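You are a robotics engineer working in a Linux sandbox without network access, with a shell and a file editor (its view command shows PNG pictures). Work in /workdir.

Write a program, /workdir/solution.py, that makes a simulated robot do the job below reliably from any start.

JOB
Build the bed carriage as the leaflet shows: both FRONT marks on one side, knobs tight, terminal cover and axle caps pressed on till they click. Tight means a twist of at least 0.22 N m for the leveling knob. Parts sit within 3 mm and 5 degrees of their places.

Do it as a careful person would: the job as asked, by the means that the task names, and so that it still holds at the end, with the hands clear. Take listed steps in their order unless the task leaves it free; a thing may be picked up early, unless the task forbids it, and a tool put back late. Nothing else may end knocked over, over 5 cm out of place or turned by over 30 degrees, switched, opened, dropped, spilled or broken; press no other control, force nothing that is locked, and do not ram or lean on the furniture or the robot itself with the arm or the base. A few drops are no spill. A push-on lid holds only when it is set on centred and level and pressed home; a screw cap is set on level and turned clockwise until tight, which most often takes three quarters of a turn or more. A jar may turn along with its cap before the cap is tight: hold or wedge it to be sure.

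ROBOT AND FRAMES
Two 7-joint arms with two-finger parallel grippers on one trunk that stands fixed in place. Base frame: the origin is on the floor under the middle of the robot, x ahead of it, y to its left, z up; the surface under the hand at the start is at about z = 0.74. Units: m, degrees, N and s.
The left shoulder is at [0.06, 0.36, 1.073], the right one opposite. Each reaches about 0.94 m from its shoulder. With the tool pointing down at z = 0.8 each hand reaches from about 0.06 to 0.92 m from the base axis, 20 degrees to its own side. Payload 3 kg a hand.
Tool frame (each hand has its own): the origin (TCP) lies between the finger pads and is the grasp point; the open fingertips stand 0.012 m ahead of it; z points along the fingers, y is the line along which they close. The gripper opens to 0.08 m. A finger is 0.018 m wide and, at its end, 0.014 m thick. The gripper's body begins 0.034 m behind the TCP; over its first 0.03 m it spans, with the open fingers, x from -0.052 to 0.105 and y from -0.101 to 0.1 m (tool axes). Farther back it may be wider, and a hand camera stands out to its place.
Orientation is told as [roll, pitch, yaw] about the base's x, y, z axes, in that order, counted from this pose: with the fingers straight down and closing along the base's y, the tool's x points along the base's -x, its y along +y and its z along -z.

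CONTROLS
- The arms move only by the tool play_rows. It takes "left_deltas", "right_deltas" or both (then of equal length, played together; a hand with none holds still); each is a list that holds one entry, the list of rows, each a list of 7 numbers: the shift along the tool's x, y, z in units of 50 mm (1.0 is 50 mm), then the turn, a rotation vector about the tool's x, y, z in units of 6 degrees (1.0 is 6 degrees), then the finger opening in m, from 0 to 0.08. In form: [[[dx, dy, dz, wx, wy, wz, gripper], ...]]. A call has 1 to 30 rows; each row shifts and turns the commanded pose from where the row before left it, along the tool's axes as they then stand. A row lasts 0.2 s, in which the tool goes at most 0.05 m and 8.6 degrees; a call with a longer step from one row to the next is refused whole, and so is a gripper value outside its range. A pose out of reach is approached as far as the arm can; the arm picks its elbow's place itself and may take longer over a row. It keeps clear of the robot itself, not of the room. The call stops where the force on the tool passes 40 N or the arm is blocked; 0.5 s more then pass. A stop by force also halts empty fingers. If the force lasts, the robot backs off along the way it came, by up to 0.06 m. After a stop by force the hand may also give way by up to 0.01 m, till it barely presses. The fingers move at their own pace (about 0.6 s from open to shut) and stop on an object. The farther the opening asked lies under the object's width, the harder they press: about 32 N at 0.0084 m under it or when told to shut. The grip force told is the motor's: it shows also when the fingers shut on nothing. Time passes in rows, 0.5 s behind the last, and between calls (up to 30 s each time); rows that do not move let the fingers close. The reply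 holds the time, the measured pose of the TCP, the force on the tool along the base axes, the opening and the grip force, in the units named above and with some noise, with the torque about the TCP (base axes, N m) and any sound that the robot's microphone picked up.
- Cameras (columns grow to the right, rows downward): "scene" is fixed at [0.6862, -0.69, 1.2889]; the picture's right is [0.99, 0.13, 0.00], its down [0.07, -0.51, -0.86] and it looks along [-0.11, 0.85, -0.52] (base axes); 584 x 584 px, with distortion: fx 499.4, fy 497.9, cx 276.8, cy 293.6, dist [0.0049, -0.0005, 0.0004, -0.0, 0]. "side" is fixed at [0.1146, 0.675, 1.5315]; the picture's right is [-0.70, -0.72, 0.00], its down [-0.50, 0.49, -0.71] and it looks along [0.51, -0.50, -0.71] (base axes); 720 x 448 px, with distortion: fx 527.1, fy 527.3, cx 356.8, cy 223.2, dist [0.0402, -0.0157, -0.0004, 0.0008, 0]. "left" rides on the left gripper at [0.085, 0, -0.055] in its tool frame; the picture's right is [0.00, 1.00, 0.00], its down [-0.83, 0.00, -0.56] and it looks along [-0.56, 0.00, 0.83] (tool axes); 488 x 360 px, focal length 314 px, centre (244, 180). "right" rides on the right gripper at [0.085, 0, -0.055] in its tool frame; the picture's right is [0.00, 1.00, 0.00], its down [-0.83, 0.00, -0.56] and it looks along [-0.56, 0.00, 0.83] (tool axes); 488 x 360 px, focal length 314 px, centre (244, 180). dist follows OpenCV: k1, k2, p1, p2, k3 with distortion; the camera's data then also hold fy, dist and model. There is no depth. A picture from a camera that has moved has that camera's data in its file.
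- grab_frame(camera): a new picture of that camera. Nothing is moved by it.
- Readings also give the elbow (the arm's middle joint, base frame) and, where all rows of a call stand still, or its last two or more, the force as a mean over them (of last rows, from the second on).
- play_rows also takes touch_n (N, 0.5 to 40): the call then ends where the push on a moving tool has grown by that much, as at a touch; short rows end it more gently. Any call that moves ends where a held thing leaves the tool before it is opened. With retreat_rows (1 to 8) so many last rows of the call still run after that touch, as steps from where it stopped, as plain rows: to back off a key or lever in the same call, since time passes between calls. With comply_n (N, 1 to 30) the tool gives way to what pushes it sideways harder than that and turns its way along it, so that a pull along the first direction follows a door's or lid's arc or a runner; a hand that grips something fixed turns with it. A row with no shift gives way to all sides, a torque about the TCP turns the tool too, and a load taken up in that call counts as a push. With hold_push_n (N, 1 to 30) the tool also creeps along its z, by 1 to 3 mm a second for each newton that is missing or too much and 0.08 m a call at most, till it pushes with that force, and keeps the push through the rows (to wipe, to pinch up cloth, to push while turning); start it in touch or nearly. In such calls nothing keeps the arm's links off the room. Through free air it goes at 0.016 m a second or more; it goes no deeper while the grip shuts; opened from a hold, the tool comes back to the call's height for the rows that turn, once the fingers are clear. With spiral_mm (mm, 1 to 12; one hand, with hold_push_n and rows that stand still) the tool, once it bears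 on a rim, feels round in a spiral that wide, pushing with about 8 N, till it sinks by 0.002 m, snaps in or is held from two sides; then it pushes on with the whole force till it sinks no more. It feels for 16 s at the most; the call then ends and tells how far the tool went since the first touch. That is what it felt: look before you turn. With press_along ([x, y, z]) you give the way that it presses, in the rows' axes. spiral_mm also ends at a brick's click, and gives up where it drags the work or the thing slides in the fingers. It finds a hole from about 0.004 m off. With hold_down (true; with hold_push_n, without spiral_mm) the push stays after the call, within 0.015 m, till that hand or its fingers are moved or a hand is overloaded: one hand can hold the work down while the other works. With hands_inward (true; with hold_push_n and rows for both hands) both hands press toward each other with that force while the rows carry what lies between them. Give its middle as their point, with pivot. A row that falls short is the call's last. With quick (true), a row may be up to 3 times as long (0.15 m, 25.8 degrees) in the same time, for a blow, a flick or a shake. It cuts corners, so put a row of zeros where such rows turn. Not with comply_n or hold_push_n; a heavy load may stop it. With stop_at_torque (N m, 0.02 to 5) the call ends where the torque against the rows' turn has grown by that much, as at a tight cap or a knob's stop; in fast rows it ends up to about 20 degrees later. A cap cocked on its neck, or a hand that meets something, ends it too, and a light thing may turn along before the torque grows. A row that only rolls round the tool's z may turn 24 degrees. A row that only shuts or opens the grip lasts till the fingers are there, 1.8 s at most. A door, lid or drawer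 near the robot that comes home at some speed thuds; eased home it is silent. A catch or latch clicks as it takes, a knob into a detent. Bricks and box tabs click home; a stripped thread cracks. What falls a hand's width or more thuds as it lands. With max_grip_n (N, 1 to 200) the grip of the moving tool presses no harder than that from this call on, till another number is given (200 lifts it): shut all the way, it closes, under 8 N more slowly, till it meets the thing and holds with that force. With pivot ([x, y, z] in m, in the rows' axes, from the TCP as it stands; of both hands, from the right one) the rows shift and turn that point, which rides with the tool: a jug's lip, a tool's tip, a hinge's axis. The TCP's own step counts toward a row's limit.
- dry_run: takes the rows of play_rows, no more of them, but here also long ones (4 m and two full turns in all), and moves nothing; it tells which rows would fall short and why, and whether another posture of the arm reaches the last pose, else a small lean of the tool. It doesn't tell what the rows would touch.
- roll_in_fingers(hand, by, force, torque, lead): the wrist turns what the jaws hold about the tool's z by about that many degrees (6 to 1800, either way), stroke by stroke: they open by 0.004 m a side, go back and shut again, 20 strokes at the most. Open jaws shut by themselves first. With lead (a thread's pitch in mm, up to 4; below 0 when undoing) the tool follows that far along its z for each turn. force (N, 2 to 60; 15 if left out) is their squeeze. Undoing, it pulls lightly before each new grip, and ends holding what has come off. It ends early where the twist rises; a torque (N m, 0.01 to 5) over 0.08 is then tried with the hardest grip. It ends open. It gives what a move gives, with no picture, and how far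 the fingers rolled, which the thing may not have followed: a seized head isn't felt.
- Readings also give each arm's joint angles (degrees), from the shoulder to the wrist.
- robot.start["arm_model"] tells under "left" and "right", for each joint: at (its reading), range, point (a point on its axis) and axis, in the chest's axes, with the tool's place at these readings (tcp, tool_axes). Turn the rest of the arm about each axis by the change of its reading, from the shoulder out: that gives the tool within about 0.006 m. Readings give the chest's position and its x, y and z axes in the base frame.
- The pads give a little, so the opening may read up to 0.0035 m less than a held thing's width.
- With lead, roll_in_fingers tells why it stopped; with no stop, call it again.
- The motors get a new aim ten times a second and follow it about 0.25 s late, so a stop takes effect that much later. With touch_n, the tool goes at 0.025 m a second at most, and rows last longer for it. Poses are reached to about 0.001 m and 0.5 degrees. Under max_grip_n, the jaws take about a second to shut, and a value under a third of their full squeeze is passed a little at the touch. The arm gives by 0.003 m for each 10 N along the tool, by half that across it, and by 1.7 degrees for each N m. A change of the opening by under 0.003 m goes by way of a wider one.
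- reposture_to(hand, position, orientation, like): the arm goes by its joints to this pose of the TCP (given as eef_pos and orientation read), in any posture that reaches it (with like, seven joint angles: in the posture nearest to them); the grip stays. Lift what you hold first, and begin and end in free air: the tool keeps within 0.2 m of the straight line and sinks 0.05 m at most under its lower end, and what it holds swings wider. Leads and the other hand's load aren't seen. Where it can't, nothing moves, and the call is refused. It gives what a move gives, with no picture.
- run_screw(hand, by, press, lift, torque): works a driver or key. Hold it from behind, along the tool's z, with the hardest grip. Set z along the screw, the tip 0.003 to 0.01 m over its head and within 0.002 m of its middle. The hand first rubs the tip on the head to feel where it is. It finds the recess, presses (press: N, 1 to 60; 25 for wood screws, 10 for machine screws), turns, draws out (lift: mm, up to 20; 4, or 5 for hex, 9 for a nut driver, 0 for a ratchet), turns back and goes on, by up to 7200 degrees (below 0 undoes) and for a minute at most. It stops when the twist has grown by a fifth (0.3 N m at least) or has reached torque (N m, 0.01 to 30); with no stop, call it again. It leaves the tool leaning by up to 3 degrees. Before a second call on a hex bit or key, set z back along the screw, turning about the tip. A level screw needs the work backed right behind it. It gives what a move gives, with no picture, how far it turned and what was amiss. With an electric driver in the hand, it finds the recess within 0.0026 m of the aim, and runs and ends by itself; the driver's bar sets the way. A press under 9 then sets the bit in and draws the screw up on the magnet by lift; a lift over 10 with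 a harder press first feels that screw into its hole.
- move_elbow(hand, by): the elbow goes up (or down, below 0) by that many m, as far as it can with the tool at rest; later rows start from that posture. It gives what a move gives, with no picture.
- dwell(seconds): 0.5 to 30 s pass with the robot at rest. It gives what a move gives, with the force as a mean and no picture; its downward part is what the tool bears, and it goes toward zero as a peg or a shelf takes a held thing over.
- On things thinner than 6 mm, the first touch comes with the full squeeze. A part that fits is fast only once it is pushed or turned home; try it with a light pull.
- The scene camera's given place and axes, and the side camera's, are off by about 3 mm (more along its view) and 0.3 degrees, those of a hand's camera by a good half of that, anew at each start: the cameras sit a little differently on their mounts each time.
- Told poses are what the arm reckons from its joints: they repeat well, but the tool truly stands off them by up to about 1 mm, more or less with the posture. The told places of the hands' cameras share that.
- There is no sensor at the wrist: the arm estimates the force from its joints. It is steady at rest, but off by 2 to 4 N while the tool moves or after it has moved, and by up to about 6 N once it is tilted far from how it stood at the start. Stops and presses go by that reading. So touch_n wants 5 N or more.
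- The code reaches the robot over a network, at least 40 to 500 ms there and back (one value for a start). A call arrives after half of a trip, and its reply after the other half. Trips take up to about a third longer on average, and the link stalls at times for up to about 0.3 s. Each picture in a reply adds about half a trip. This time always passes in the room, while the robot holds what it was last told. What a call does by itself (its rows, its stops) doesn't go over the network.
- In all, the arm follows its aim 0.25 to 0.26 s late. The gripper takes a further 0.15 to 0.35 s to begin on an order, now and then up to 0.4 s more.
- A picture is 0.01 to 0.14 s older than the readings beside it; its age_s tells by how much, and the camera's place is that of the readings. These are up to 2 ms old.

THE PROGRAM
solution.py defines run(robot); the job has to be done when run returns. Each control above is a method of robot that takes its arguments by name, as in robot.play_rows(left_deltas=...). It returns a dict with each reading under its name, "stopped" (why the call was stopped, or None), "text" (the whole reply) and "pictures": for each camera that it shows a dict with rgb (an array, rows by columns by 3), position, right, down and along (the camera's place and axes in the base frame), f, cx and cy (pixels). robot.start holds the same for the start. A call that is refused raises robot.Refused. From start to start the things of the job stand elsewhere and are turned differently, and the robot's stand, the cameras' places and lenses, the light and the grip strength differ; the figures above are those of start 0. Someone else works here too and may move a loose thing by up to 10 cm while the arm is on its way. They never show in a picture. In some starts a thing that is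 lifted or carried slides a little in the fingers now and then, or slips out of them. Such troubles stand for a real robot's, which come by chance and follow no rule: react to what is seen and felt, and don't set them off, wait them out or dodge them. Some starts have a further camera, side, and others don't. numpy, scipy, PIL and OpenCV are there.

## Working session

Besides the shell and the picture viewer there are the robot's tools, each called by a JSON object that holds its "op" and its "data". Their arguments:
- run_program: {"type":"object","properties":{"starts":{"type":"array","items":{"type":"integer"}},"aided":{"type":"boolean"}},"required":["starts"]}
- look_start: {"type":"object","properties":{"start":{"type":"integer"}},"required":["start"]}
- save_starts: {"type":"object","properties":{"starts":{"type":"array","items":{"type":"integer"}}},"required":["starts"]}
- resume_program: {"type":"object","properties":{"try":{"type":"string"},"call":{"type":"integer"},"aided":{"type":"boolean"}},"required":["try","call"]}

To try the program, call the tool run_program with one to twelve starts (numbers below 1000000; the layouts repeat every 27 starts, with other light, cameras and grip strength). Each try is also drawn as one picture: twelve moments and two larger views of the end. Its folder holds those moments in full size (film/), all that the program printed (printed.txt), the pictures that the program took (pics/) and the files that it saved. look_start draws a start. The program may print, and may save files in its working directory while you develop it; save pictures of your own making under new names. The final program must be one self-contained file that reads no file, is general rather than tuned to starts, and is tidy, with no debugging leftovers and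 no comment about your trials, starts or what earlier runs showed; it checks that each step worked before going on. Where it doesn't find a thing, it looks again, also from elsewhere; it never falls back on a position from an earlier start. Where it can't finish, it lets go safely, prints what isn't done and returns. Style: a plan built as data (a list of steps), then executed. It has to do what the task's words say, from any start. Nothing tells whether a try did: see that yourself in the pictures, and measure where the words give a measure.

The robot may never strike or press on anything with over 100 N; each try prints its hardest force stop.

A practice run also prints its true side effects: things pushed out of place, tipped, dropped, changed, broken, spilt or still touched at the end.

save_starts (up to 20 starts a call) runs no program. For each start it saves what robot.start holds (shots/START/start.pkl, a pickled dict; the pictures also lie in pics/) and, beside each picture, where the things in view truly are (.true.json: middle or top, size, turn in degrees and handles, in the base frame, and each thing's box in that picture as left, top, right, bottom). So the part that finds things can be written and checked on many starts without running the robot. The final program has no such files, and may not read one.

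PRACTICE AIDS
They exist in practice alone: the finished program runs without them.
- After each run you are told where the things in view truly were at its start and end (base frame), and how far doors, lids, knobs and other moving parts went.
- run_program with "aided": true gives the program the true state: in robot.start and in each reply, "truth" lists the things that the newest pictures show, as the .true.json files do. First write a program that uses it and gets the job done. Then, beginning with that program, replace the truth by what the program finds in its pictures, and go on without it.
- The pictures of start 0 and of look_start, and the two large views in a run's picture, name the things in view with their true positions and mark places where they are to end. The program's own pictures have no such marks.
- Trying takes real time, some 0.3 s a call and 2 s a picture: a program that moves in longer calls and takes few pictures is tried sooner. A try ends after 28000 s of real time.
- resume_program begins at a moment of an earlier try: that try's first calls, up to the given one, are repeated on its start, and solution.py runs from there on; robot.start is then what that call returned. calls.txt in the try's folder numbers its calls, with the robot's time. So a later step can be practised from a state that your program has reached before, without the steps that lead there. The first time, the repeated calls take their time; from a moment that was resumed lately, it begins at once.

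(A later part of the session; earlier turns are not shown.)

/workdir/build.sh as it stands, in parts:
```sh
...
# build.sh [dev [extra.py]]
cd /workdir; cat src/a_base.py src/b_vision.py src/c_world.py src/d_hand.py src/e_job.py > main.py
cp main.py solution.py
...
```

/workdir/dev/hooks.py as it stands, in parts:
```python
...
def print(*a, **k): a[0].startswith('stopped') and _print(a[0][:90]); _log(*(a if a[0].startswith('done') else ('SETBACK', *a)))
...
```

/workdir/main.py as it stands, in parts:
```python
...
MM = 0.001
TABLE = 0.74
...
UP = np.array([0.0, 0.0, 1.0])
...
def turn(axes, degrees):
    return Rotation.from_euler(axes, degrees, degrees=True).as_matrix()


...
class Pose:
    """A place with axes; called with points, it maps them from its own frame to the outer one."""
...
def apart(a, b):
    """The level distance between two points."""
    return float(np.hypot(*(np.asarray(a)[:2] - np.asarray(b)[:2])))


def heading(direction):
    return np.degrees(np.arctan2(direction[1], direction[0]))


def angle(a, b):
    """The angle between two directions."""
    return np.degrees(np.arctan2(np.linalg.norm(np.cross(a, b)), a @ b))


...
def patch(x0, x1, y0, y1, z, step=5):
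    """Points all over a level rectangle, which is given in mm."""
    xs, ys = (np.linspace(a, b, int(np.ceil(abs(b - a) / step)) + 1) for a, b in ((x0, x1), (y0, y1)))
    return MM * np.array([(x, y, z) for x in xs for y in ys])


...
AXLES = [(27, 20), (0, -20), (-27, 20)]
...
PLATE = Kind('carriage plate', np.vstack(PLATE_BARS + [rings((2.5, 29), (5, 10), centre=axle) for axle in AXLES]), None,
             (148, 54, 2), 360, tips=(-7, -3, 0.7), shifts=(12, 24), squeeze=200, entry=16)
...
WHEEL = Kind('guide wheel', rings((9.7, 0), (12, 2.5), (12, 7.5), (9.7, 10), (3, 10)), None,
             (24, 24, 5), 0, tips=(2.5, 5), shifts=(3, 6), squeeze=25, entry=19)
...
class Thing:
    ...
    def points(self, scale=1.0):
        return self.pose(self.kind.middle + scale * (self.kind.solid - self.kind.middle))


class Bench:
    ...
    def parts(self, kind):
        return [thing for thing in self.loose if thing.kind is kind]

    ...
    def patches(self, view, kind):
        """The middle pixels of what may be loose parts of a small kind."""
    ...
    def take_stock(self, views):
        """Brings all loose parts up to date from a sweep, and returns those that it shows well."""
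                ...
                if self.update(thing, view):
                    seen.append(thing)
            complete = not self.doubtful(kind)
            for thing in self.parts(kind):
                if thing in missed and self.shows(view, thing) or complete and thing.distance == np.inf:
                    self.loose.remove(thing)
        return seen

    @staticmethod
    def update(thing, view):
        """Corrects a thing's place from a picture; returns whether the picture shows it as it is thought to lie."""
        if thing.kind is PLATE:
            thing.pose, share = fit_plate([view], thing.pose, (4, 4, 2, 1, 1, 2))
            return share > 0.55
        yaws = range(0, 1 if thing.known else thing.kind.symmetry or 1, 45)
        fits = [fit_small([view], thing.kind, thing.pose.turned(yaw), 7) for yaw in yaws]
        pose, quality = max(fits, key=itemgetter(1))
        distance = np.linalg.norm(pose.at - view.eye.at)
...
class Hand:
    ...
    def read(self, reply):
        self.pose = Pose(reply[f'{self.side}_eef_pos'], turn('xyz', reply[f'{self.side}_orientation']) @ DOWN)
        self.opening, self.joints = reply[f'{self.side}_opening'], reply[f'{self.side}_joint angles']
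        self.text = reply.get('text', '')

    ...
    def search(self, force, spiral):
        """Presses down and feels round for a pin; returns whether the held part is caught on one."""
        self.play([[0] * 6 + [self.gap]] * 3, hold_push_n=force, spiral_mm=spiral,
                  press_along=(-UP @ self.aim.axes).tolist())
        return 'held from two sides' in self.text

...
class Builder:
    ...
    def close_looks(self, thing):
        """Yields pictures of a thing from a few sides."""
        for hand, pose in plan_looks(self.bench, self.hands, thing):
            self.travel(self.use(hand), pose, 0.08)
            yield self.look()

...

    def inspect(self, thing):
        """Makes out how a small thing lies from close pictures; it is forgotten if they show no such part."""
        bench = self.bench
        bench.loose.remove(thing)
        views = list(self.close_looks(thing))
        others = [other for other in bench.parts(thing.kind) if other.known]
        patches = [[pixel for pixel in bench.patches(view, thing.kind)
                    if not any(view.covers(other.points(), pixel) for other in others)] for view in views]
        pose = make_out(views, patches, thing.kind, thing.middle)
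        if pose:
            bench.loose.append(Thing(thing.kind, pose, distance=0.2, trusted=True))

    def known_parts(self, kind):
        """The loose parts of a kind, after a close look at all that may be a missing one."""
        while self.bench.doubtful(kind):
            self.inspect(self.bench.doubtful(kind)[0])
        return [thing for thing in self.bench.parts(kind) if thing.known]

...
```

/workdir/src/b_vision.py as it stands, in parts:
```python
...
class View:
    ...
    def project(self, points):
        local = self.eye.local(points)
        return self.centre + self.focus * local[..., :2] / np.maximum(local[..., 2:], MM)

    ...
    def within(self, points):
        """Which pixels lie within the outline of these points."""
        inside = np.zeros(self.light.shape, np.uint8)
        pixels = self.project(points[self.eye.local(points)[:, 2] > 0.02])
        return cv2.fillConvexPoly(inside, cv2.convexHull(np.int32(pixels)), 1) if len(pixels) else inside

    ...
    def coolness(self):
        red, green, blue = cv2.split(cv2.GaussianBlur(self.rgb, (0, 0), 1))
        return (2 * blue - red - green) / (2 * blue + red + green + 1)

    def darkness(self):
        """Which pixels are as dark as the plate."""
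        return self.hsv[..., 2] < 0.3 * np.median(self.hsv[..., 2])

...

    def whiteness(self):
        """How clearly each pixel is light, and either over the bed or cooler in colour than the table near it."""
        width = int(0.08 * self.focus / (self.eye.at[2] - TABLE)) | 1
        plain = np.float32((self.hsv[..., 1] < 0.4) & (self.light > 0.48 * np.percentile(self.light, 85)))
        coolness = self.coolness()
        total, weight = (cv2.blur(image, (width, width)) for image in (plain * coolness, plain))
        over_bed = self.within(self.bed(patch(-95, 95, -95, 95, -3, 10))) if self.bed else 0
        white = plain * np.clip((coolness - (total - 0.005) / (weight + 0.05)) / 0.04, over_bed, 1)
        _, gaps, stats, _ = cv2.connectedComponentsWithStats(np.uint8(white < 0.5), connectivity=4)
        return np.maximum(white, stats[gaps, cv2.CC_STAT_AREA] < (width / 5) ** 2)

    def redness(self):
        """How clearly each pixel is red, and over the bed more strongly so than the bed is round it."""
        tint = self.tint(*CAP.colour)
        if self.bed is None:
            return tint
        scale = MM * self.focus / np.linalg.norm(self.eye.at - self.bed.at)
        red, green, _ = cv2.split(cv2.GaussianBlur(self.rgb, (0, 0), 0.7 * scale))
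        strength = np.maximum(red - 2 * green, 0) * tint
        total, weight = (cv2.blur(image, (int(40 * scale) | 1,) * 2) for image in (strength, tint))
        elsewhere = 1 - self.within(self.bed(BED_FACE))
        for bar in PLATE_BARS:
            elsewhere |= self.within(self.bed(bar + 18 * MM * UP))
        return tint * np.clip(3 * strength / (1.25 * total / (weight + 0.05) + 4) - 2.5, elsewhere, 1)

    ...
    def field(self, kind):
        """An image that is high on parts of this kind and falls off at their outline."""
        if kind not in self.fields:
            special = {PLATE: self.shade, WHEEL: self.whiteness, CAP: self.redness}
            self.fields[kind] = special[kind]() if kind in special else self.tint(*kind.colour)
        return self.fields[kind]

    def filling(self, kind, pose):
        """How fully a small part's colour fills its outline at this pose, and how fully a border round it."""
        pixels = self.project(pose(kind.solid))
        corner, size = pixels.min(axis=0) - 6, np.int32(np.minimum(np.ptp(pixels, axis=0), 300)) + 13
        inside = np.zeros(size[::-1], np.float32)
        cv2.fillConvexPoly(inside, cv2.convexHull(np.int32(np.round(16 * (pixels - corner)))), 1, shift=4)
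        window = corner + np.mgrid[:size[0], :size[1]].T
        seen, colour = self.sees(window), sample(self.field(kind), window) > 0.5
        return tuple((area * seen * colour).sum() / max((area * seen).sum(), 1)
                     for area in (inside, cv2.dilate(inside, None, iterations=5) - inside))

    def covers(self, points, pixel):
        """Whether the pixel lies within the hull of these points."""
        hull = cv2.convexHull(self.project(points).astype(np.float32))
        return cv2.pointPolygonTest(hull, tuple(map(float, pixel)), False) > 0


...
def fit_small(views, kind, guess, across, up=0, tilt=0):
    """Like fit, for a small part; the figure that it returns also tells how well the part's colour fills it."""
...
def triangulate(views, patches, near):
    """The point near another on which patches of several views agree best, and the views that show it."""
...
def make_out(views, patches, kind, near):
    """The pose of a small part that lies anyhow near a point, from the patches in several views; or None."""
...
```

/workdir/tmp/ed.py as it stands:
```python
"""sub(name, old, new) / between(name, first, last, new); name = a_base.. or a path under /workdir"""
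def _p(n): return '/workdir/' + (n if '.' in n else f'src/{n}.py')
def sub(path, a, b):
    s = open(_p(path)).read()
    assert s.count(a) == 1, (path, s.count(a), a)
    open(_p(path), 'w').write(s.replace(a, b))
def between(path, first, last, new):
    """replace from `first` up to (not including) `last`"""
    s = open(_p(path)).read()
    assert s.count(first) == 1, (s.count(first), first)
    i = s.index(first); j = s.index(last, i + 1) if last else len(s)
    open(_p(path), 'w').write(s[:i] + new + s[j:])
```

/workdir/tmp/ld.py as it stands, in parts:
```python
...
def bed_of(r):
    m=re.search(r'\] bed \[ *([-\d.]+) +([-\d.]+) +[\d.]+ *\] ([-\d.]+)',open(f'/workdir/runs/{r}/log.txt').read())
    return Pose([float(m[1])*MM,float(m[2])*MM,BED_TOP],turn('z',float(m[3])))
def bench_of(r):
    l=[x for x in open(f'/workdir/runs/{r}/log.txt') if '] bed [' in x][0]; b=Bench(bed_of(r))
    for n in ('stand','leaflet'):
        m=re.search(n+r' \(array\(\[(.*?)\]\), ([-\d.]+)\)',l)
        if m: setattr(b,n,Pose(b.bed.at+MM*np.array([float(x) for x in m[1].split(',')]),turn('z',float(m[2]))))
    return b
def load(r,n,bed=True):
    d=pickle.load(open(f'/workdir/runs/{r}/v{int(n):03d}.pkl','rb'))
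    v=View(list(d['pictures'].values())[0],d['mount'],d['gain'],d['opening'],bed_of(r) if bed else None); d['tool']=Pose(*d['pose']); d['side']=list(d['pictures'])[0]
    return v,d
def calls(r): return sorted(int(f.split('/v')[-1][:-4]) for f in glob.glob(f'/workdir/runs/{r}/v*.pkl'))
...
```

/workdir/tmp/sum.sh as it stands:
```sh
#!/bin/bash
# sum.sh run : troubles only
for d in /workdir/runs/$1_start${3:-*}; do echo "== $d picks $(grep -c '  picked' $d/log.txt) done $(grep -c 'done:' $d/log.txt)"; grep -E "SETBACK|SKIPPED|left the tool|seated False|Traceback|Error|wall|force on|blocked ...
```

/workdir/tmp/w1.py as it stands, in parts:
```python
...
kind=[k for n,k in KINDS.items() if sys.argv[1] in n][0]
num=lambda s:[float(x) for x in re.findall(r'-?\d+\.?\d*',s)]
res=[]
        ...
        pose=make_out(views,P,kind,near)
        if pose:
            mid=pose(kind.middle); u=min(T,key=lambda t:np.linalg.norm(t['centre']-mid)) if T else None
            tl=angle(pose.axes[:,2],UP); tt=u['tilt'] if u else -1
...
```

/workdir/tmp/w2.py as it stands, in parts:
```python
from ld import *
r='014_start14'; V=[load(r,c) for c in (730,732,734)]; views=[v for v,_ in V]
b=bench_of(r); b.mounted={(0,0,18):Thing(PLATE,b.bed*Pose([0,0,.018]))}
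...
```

View /workdir/tmp/a.png

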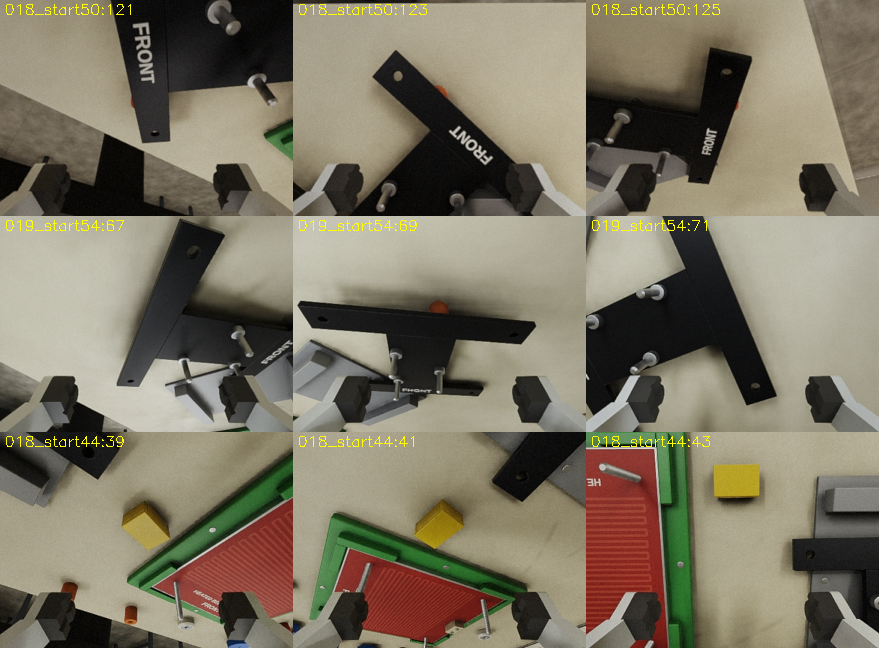

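```bash
cd /workdir/tmp && cat > w4.py <<'EOF'
from ld import *
cases=[('014_start14',(555,557,559),(667.4,-2.9)),('014_start14',(562,564,567),(666.4,-23.5)),('014_start14',(624,627,630),(666.8,-3.5)),('021_start135',(566,568,570),(706.9,-40.3)),('021_start135',(572,574,576),(705.1,-60.6)),('021_start135',(597,599,601),(707.3,-45.1))]
ims=[]
for r,cs,near in cases:
    V=[load(r,c) for c in cs]; views=[v for v,_ in V]; near=MM*np.array([*near,745])
    b=bench_of(r); b.mounted={(0,0,18):Thing(PLATE,b.bed*Pose([0,0,.018]))}
    P=[b.patches(v,WHEEL) for v in views]
    t=min([t for _,d in V for t in d['truth'] if 'wheel' in t['name']],key=lambda t:apart(t['centre'],near))
    m,vs=triangulate(views,P,near); p=make_out(views,P,WHEEL,near)
    best=max(((fit_small(views,WHEEL,Pose(np.array(t['centre'])-turn('ZY',[y,90])@WHEEL.middle,turn('ZY',[y,90])),5,5),y) for y in range(0,180,15)),key=lambda x:x[0][1])
    print(r,cs,'tri',(m-t['centre'])*1e3,len(vs),'made',p and ((p(WHEEL.middle)-t['centre'])*1e3,round(angle(p.axes[:,2],UP)),round(heading(p.axes[:,2]))),'best',round(best[0][1],2),best[1],(best[0][0](WHEEL.middle)-t['centre'])*1e3)
    row=[]
    for v in views:
        c=np.int32(v.project(np.array(t['centre']))); im=np.uint8(np.clip(v.rgb,0,255))[...,::-1].copy(); F=cv2.cvtColor(np.uint8(np.clip(v.field(WHEEL),0,1)*255),8)
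        if p: cv2.polylines(im,[cv2.convexHull(np.int32(v.project(p(WHEEL.solid))))],True,(0,255,0))
        row+=[cv2.getRectSubPix(x,(130,130),tuple(map(float,c))) for x in (im,F)]
    ims.append(np.hstack(row))
cv2.imwrite('a.png',np.vstack(ims))
EOF
python3 w4.py; ./sum.sh 021 170 135 | tail -14
```

```text
014_start14 (555, 557, 559) tri [-1.9 -0.8  8. ] 3 made None best 0.48 105 [ 0.8 -0.1  0.5]
014_start14 (562, 564, 567) tri [-1.6 -1.2  7. ] 3 made None best 0.51 120 [ 0.8 -0.8  0.1]
014_start14 (624, 627, 630) tri [-2.7 -1.5  8. ] 3 made None best 0.43 45 [ 0.8 -0.1  0.6]
021_start135 (566, 568, 570) tri [-3.7 -4.3  6. ] 3 made None best 0.4 120 [-1.4 -1.1  0.2]
021_start135 (572, 574, 576) tri [-4. -2.  7.] 3 made None best 0.46 90 [-1.2 -1.1  0.1]
021_start135 (597, 599, 601) tri [-4.2 -4.1  6. ] 3 made None best 0.43 105 [-1.4 -1.1  0.1]
[973 c486] I knob [587.9 -87.2 749.2] tilt 0 err [-1.1 -0.2 0. ] tilt 0 foot 0.74
[1062 c532] SETBACK mount the wheel at (-27, 20): LET FALL wheel at [698.9 -46. 792.4]
[1102 c556] I wheel nothing err [-79.4 10.2 -41. ] tilt 0 foot 0.781
[1118 c562] I wheel nothing err [-25.5 33.9 -7. ] tilt 90 foot 0.737
[1138 c570] I wheel nothing err [ 5.9 5.7 -7. ] tilt 90 foot 0.737
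[1151 c576] I wheel nothing err [ 4.1 -14.6 -7. ] tilt 90 foot 0.737
[1194 c601] I wheel nothing err [ 6.3 0.9 -7. ] tilt 90 foot 0.737
[1209 c607] I wheel nothing err [-79. -5.1 -41. ] tilt 0 foot 0.781
[1227 c614] I wheel [700.9 -47.1 752. ] tilt 90 err [-0.1 -1.1 0. ] tilt 90 foot 0.737
[1254 c623] SET DOWN wheel [580.6 -87.4 748.1] tilt 170
[1273 c630] I wheel [578.7 -87.8 745. ] tilt 0 err [-1.3 -0.8 0. ] tilt 180 foot 0.74
[1321 c652] I cap [704.6 -69. 746. ] tilt 0 err [ 0.6 -0. -0.2] tilt 0 foot 0.74
[1343 c661] I cap [643.4 -35.6 746. ] tilt 0 err [-0.6 -0.6 -0.2] tilt 0 foot 0.74
[1450 c716] wall 1806
```

```bash
cd /workdir/tmp && cat > w5.py <<'EOF'
from ld import *
cases=[('014_start14',(555,557,559),(667.4,-2.9)),('021_start135',(566,568,570),(706.9,-40.3))]
ims=[]
for r,cs,near in cases:
    V=[load(r,c) for c in cs]; near=MM*np.array([*near,745])
    t=min([t for _,d in V for t in d['truth'] if 'wheel' in t['name']],key=lambda t:apart(t['centre'],near))
    for v,_ in V:
        c=np.int32(v.project(np.array(t['centre']))); im=np.uint8(np.clip(v.rgb,0,255))[...,::-1].copy()
        g=lambda x:cv2.cvtColor(np.uint8(np.clip(x,0,1)*255),8)
        co=v.coolness(); ref=np.median(cv2.getRectSubPix(co,(130,130),tuple(map(float,c))))
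        L=cv2.GaussianBlur(np.log(v.light+10),(0,0),0.8)
        lap=abs(cv2.Laplacian(L,-1)); 
        det=cv2.morphologyEx(lap,cv2.MORPH_CLOSE,cv2.getStructuringElement(2,(11,11)))
        det=cv2.morphologyEx(det,cv2.MORPH_OPEN,cv2.getStructuringElement(2,(11,11)))
        ims.append(np.vstack([cv2.resize(cv2.getRectSubPix(x,(110,110),tuple(map(float,c))),None,fx=2,fy=2) for x in (im,g((co-ref)/.12+.5),g(lap/.06),g(det/np.median(det)/6))]))
cv2.imwrite('a.png',np.hstack(ims))
EOF
python3 w5.py
```

```text
(no output)
```

View /workdir/tmp/a.png

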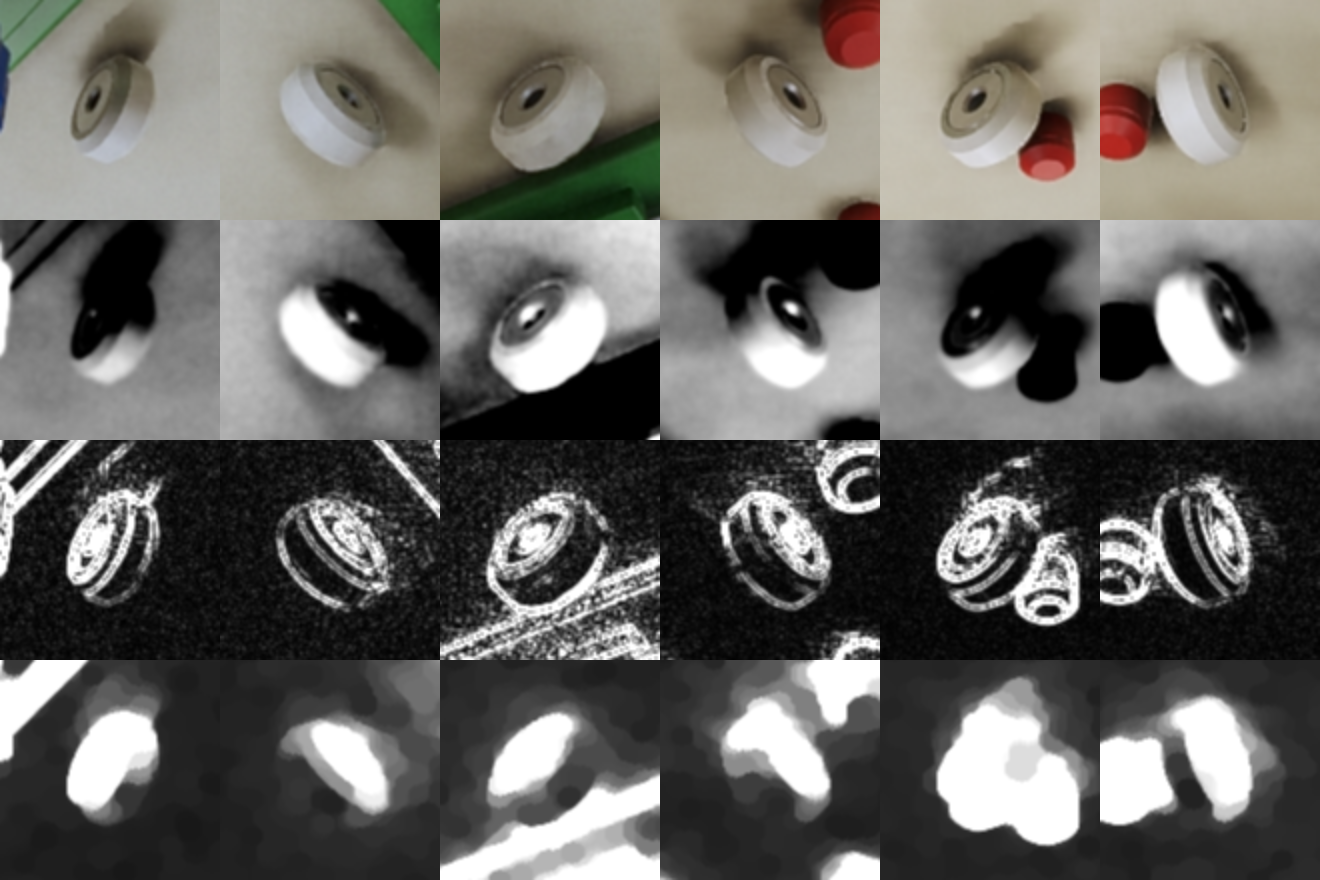

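```bash
cd /workdir/tmp && cat > w6.py <<'EOF'
# wheel precision in pick views, seated filling, candidates in sweeps
from ld import *
import os
num=lambda s:[float(x) for x in re.findall(r'-?\d+\.?\d*',s)]
E,Q,S,N,U=[],[],[],[],[]
for d in sorted(glob.glob('/workdir/runs/019_start*')+glob.glob('/workdir/runs/018_start*')+glob.glob('/workdir/runs/021_start*')):
    r=d.split('/')[-1]
    if not glob.glob(d+'/v*.pkl'): continue
    C=calls(r); bench=bench_of(r); L=open(d+'/log.txt').read().split('\n')
    V=[load(r,c,False) for c in C[:6]]
    if not V[0][1]['truth']: continue
    bench.take_stock([v for v,_ in V]); T=[t for _,dd in V for t in dd['truth'] if 'wheel' in t['name']]
    W=bench.parts(WHEEL); good=[w for w in W if min(apart(w.middle,t['centre']) for t in T)<.008]
    N.append((sum(w.distance<np.inf for w in good),sum(w.distance<np.inf for w in W if w not in good),sum(w.distance==np.inf for w in W)))
    for l in L:
        if '  picked guide wheel' in l and 'UNTIDY' not in l:
            c=int(re.search(r'c(\d+)',l)[1]); v,dd=load(r,[x for x in C if x<=c][-1])
            at=MM*np.array(num(re.search(r'held \[.*?\] \[(.*?)\]',l)[1]))
            t=min([t for t in dd['truth'] if 'wheel' in t['name']],key=lambda t:apart(t['centre'],at))
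            p,q=fit_small([v],WHEEL,Pose(at+(.002,-.002,0)),7); E.append(dd['tool'].axes.T@(p.at-at)*1e3); Q.append(q)
        m=re.search(r'done: mount the guide wheel at \((-?\d+), (-?\d+)\)',l)
        if m:
            c=int(re.search(r'c(\d+)',l)[1]); v,dd=load(r,[x for x in C if x<=c][-1])
            seat=lambda a:bench.bed*Pose(MM*np.array([*a,28])); a=(int(m[1]),int(m[2]))
            S.append(v.filling(WHEEL,seat(a))[0])
            U+=[v.filling(WHEEL,seat(b))[0] for b in AXLES[AXLES.index(a)+1:]]
E=np.array(E); np.set_printoptions(precision=2)
print('pick n',len(E),'mean',E.mean(0),'sd',E.std(0),'max',abs(E).max(0),'q',np.percentile(Q,[0,5,50]))
print('seated',np.percentile(S,[0,5,50]),'empty',np.percentile(U,[50,95,100]))
print('survey good/false/vague',np.sum(N,0),len(N))
EOF
python3 w6.py
```

```text
pick n 102 mean [0.01 0.03 0.01] sd [0.37 0.22 0.1 ] max [2.68 1.77 0.96] q [0.61 0.7  0.85]
seated [0.8  0.85 0.95] empty [0.16 0.18 0.19]
survey good/false/vague [102   5 126] 34
```

```bash
cd /workdir/tmp && cp ../src/b_vision.py b_prev.py && python3 - <<'EOF'
from ed import *
between('b_vision',"    def whiteness(self):","    def redness(self):",'''    def ringed(self):
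        """Which pixels are crowded with sharp edges and have little colour, as the face of a bearing in any light."""
        edges = abs(cv2.Laplacian(cv2.GaussianBlur(np.log(self.light + 10), (0, 0), 0.8), -1))
        crowding = cv2.erode(cv2.dilate(edges, None, iterations=2), None, iterations=4)
        return (crowding > 5 * np.median(crowding)) & (self.hsv[..., 1] < 0.4) & ~self.darkness()

    def whiteness(self):
        """How clearly each pixel is light, and either over the bed or cooler in colour than the table near it."""
        width = int(0.08 * self.focus / (self.eye.at[2] - TABLE)) | 1
        plain = np.float32((self.hsv[..., 1] < 0.4) & (self.light > 0.48 * np.percentile(self.light, 85)))
        coolness = self.coolness()
        total, weight = (cv2.blur(image, (width, width)) for image in (plain * coolness, plain))
        over_bed = self.within(self.bed(patch(-95, 95, -95, 95, -3, 10))) if self.bed else 0
        white = plain * np.clip((coolness - (total - 0.005) / (weight + 0.05)) / 0.04, over_bed, 1)
        white = np.maximum(white, self.ringed())
        _, gaps, stats, _ = cv2.connectedComponentsWithStats(np.uint8(white < 0.5), connectivity=4)
        return np.maximum(white, stats[gaps, cv2.CC_STAT_AREA] < (width / 5) ** 2)

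''')
EOF
cd .. && ./build.sh dev dev/fast.py && cd tmp && python3 w4.py && (python3 w6.py > o1.txt & python3 w1.py wheel | tail -12; wait; cat o1.txt)
```

```text
1547 main.py
014_start14 (555, 557, 559) tri [0.2 1.  3. ] 3 made (array([0.8, 0.1, 0. ]), 90, 98) best 0.75 120 [0.8 0.1 0.6]
014_start14 (562, 564, 567) tri [-1.6 -0.7  7. ] 3 made None best 0.6 90 [ 0.9 -0.6  0.3]
014_start14 (624, 627, 630) tri [0.4 1.6 2. ] 3 made (array([0.8, 0. , 0. ]), 90, 97) best 0.69 90 [0.9 0.  0.5]
021_start135 (566, 568, 570) tri [ 4.4 -3.7 -7. ] 2 made None best 0.53 120 [-1.2 -1.1  0.2]
021_start135 (572, 574, 576) tri [-4.1 -1.6  6. ] 3 made (array([-1.2, -1. ,  0. ]), 90, 98) best 0.58 90 [-1.2 -1.1  0. ]
021_start135 (597, 599, 601) tri [ 4.2 -3.7 -6. ] 2 made (array([ 1.4, -2.4,  0. ]), 90, 99) best 0.61 75 [-1.2 -1.2  0.1]
014_start14 [562, 564, 567] MISS [666.4 -23.5 745. ] true tilt 90
014_start14 [685, 687, 689] MISS [665.8 -23.3 745. ] true tilt 90
014_start14 [701, 703, 705] MISS [667.3 -10.8 745. ] true tilt 90
021_start135 [566, 568, 570] MISS [706.9 -40.3 745. ] true tilt 90
021_start140 [294, 296, 298] MISS [ 695.2 -351.8  745. ] true tilt 41
021_start145 [265, 267, 269] WRONG [ 739.7 -263.5  745. ] true tilt 26 0.7 0 26
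{'WRONG': 1, 'MISS': 5, 'ok': 43, 'none': 41}
pick n 102 mean [ 0.48  0.07 -0.04] sd [0.8  0.27 0.14] max [2.96 1.89 0.79] q [0.57 0.72 0.9 ]
seated [0.84 0.88 0.96] empty [0.19 0.22 0.27]
survey good/false/vague [102   7 363] 34
```

View /workdir/tmp/a.png

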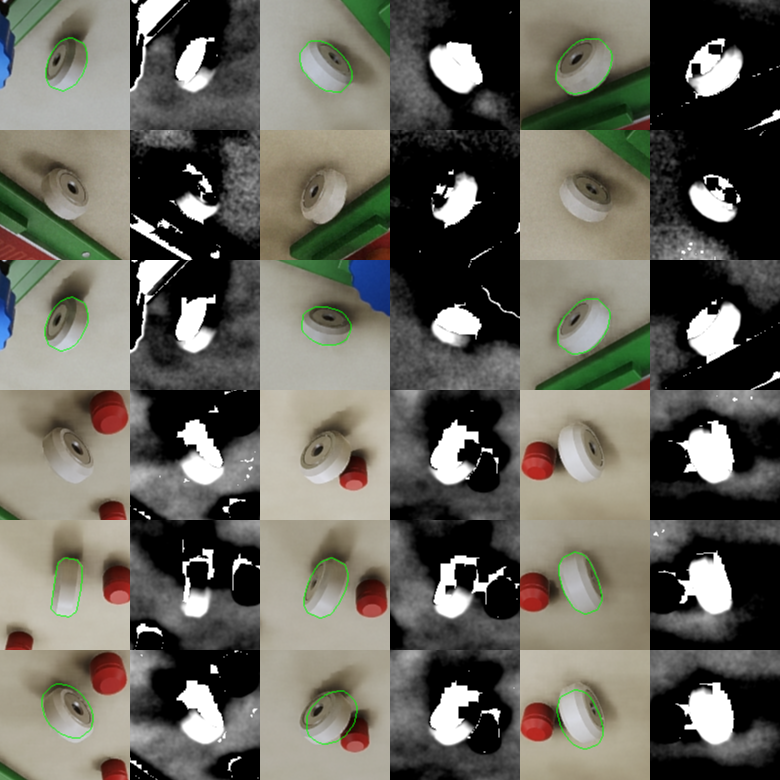

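```bash
cd /workdir/tmp && cp b_prev.py ../src/b_vision.py && python3 - <<'EOF'
from ed import *
sub('b_vision',"""    def filling(self, kind, pose):""",'''    def add_bearings(self):
        """Counts grey areas full of sharp edges as wheel too, since a wheel on its rim is white only on top."""
        edges = abs(cv2.Laplacian(cv2.GaussianBlur(np.log(self.light + 10), (0, 0), 0.8), -1))
        crowding = cv2.erode(cv2.dilate(edges, None, iterations=3), None, iterations=5)
        bearing = (crowding > 5 * np.median(crowding)) & (self.hsv[..., 1] < 0.45) & ~self.darkness()
        self.fields[WHEEL] = np.maximum(self.field(WHEEL), bearing)
        return self

    def filling(self, kind, pose):''')
between('e_job',"    def inspect(self, thing):","    def known_parts(",'''    def inspect(self, thing):
        """Makes out how a small thing lies from close pictures; it is forgotten if they show no such part."""
        self.bench.loose.remove(thing)
        views = list(self.close_looks(thing))
        if not self.bench.examine(thing, views) and thing.kind is WHEEL:
            self.bench.examine(thing, [view.add_bearings() for view in views])

''')
sub('c_world',"""    @staticmethod
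    def update(thing, view):""",'''    def examine(self, thing, views):
        """Adds the part that close pictures show about where this thing was; returns whether there is one."""
        others = [other for other in self.parts(thing.kind) if other.known]
        patches = [[pixel for pixel in self.patches(view, thing.kind)
                    if not any(view.covers(other.points(), pixel) for other in others)] for view in views]
        pose = make_out(views, patches, thing.kind, thing.middle)
        if pose:
            self.loose.append(Thing(thing.kind, pose, distance=0.2, trusted=True))
        return pose is not None

    @staticmethod
    def update(thing, view):''')
s=open('w1.py').read()
s=s.replace("""        if pose:
""","""        if not pose and kind is WHEEL:
            P=[[p for p in bench.patches(v.add_bearings(),kind) if not any(v.covers(o.points(),p) for o in others)] for v in views]
            pose=make_out(views,P,kind,near)
        if pose:
""")
open('w1.py','w').write(s)
s=open('w4.py').read()
s=s.replace("views=[v for v,_ in V]","views=[v.add_bearings() for v,_ in V]")
open('w4.py','w').write(s)
EOF
cd .. && ./build.sh dev dev/fast.py && cd tmp && (python3 w4.py > o1.txt & python3 w1.py wheel | tail -12; wait; cat o1.txt)
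```

```text
1553 main.py
014_start14 [685, 687, 689] MISS [665.8 -23.3 745. ] true tilt 90
021_start140 [294, 296, 298] WRONG [ 695.2 -351.8  745. ] true tilt 41 2.8 0 41
{'ok': 47, 'WRONG': 1, 'MISS': 1, 'none': 41}
014_start14 (555, 557, 559) tri [0.5 0.9 2. ] 3 made (array([0.7, 0. , 0. ]), 90, 97) best 0.77 75 [ 0.7 -0.   0.5]
014_start14 (562, 564, 567) tri [-1.4  0.9  6. ] 3 made (array([ 0.2, -0.4,  0. ]), 90, 94) best 0.63 120 [ 0.9 -0.6  0.3]
014_start14 (624, 627, 630) tri [0.5 1.4 3. ] 3 made (array([0.8, 0.1, 0. ]), 90, 97) best 0.7 105 [0.8 0.  0.5]
021_start135 (566, 568, 570) tri [-4.1 -0.4  3. ] 3 made (array([-1.1, -1.2,  0. ]), 90, 99) best 0.57 90 [-1.1 -1.2  0.2]
021_start135 (572, 574, 576) tri [-4.2 -1.3  5. ] 3 made (array([-1.3, -1. ,  0. ]), 90, 99) best 0.59 90 [-1.2 -1.   0. ]
021_start135 (597, 599, 601) tri [ 3.9 -3.  -6. ] 2 made (array([ 0.1, -1.7,  0. ]), 90, 98) best 0.63 120 [-1.1 -1.   0.2]
```

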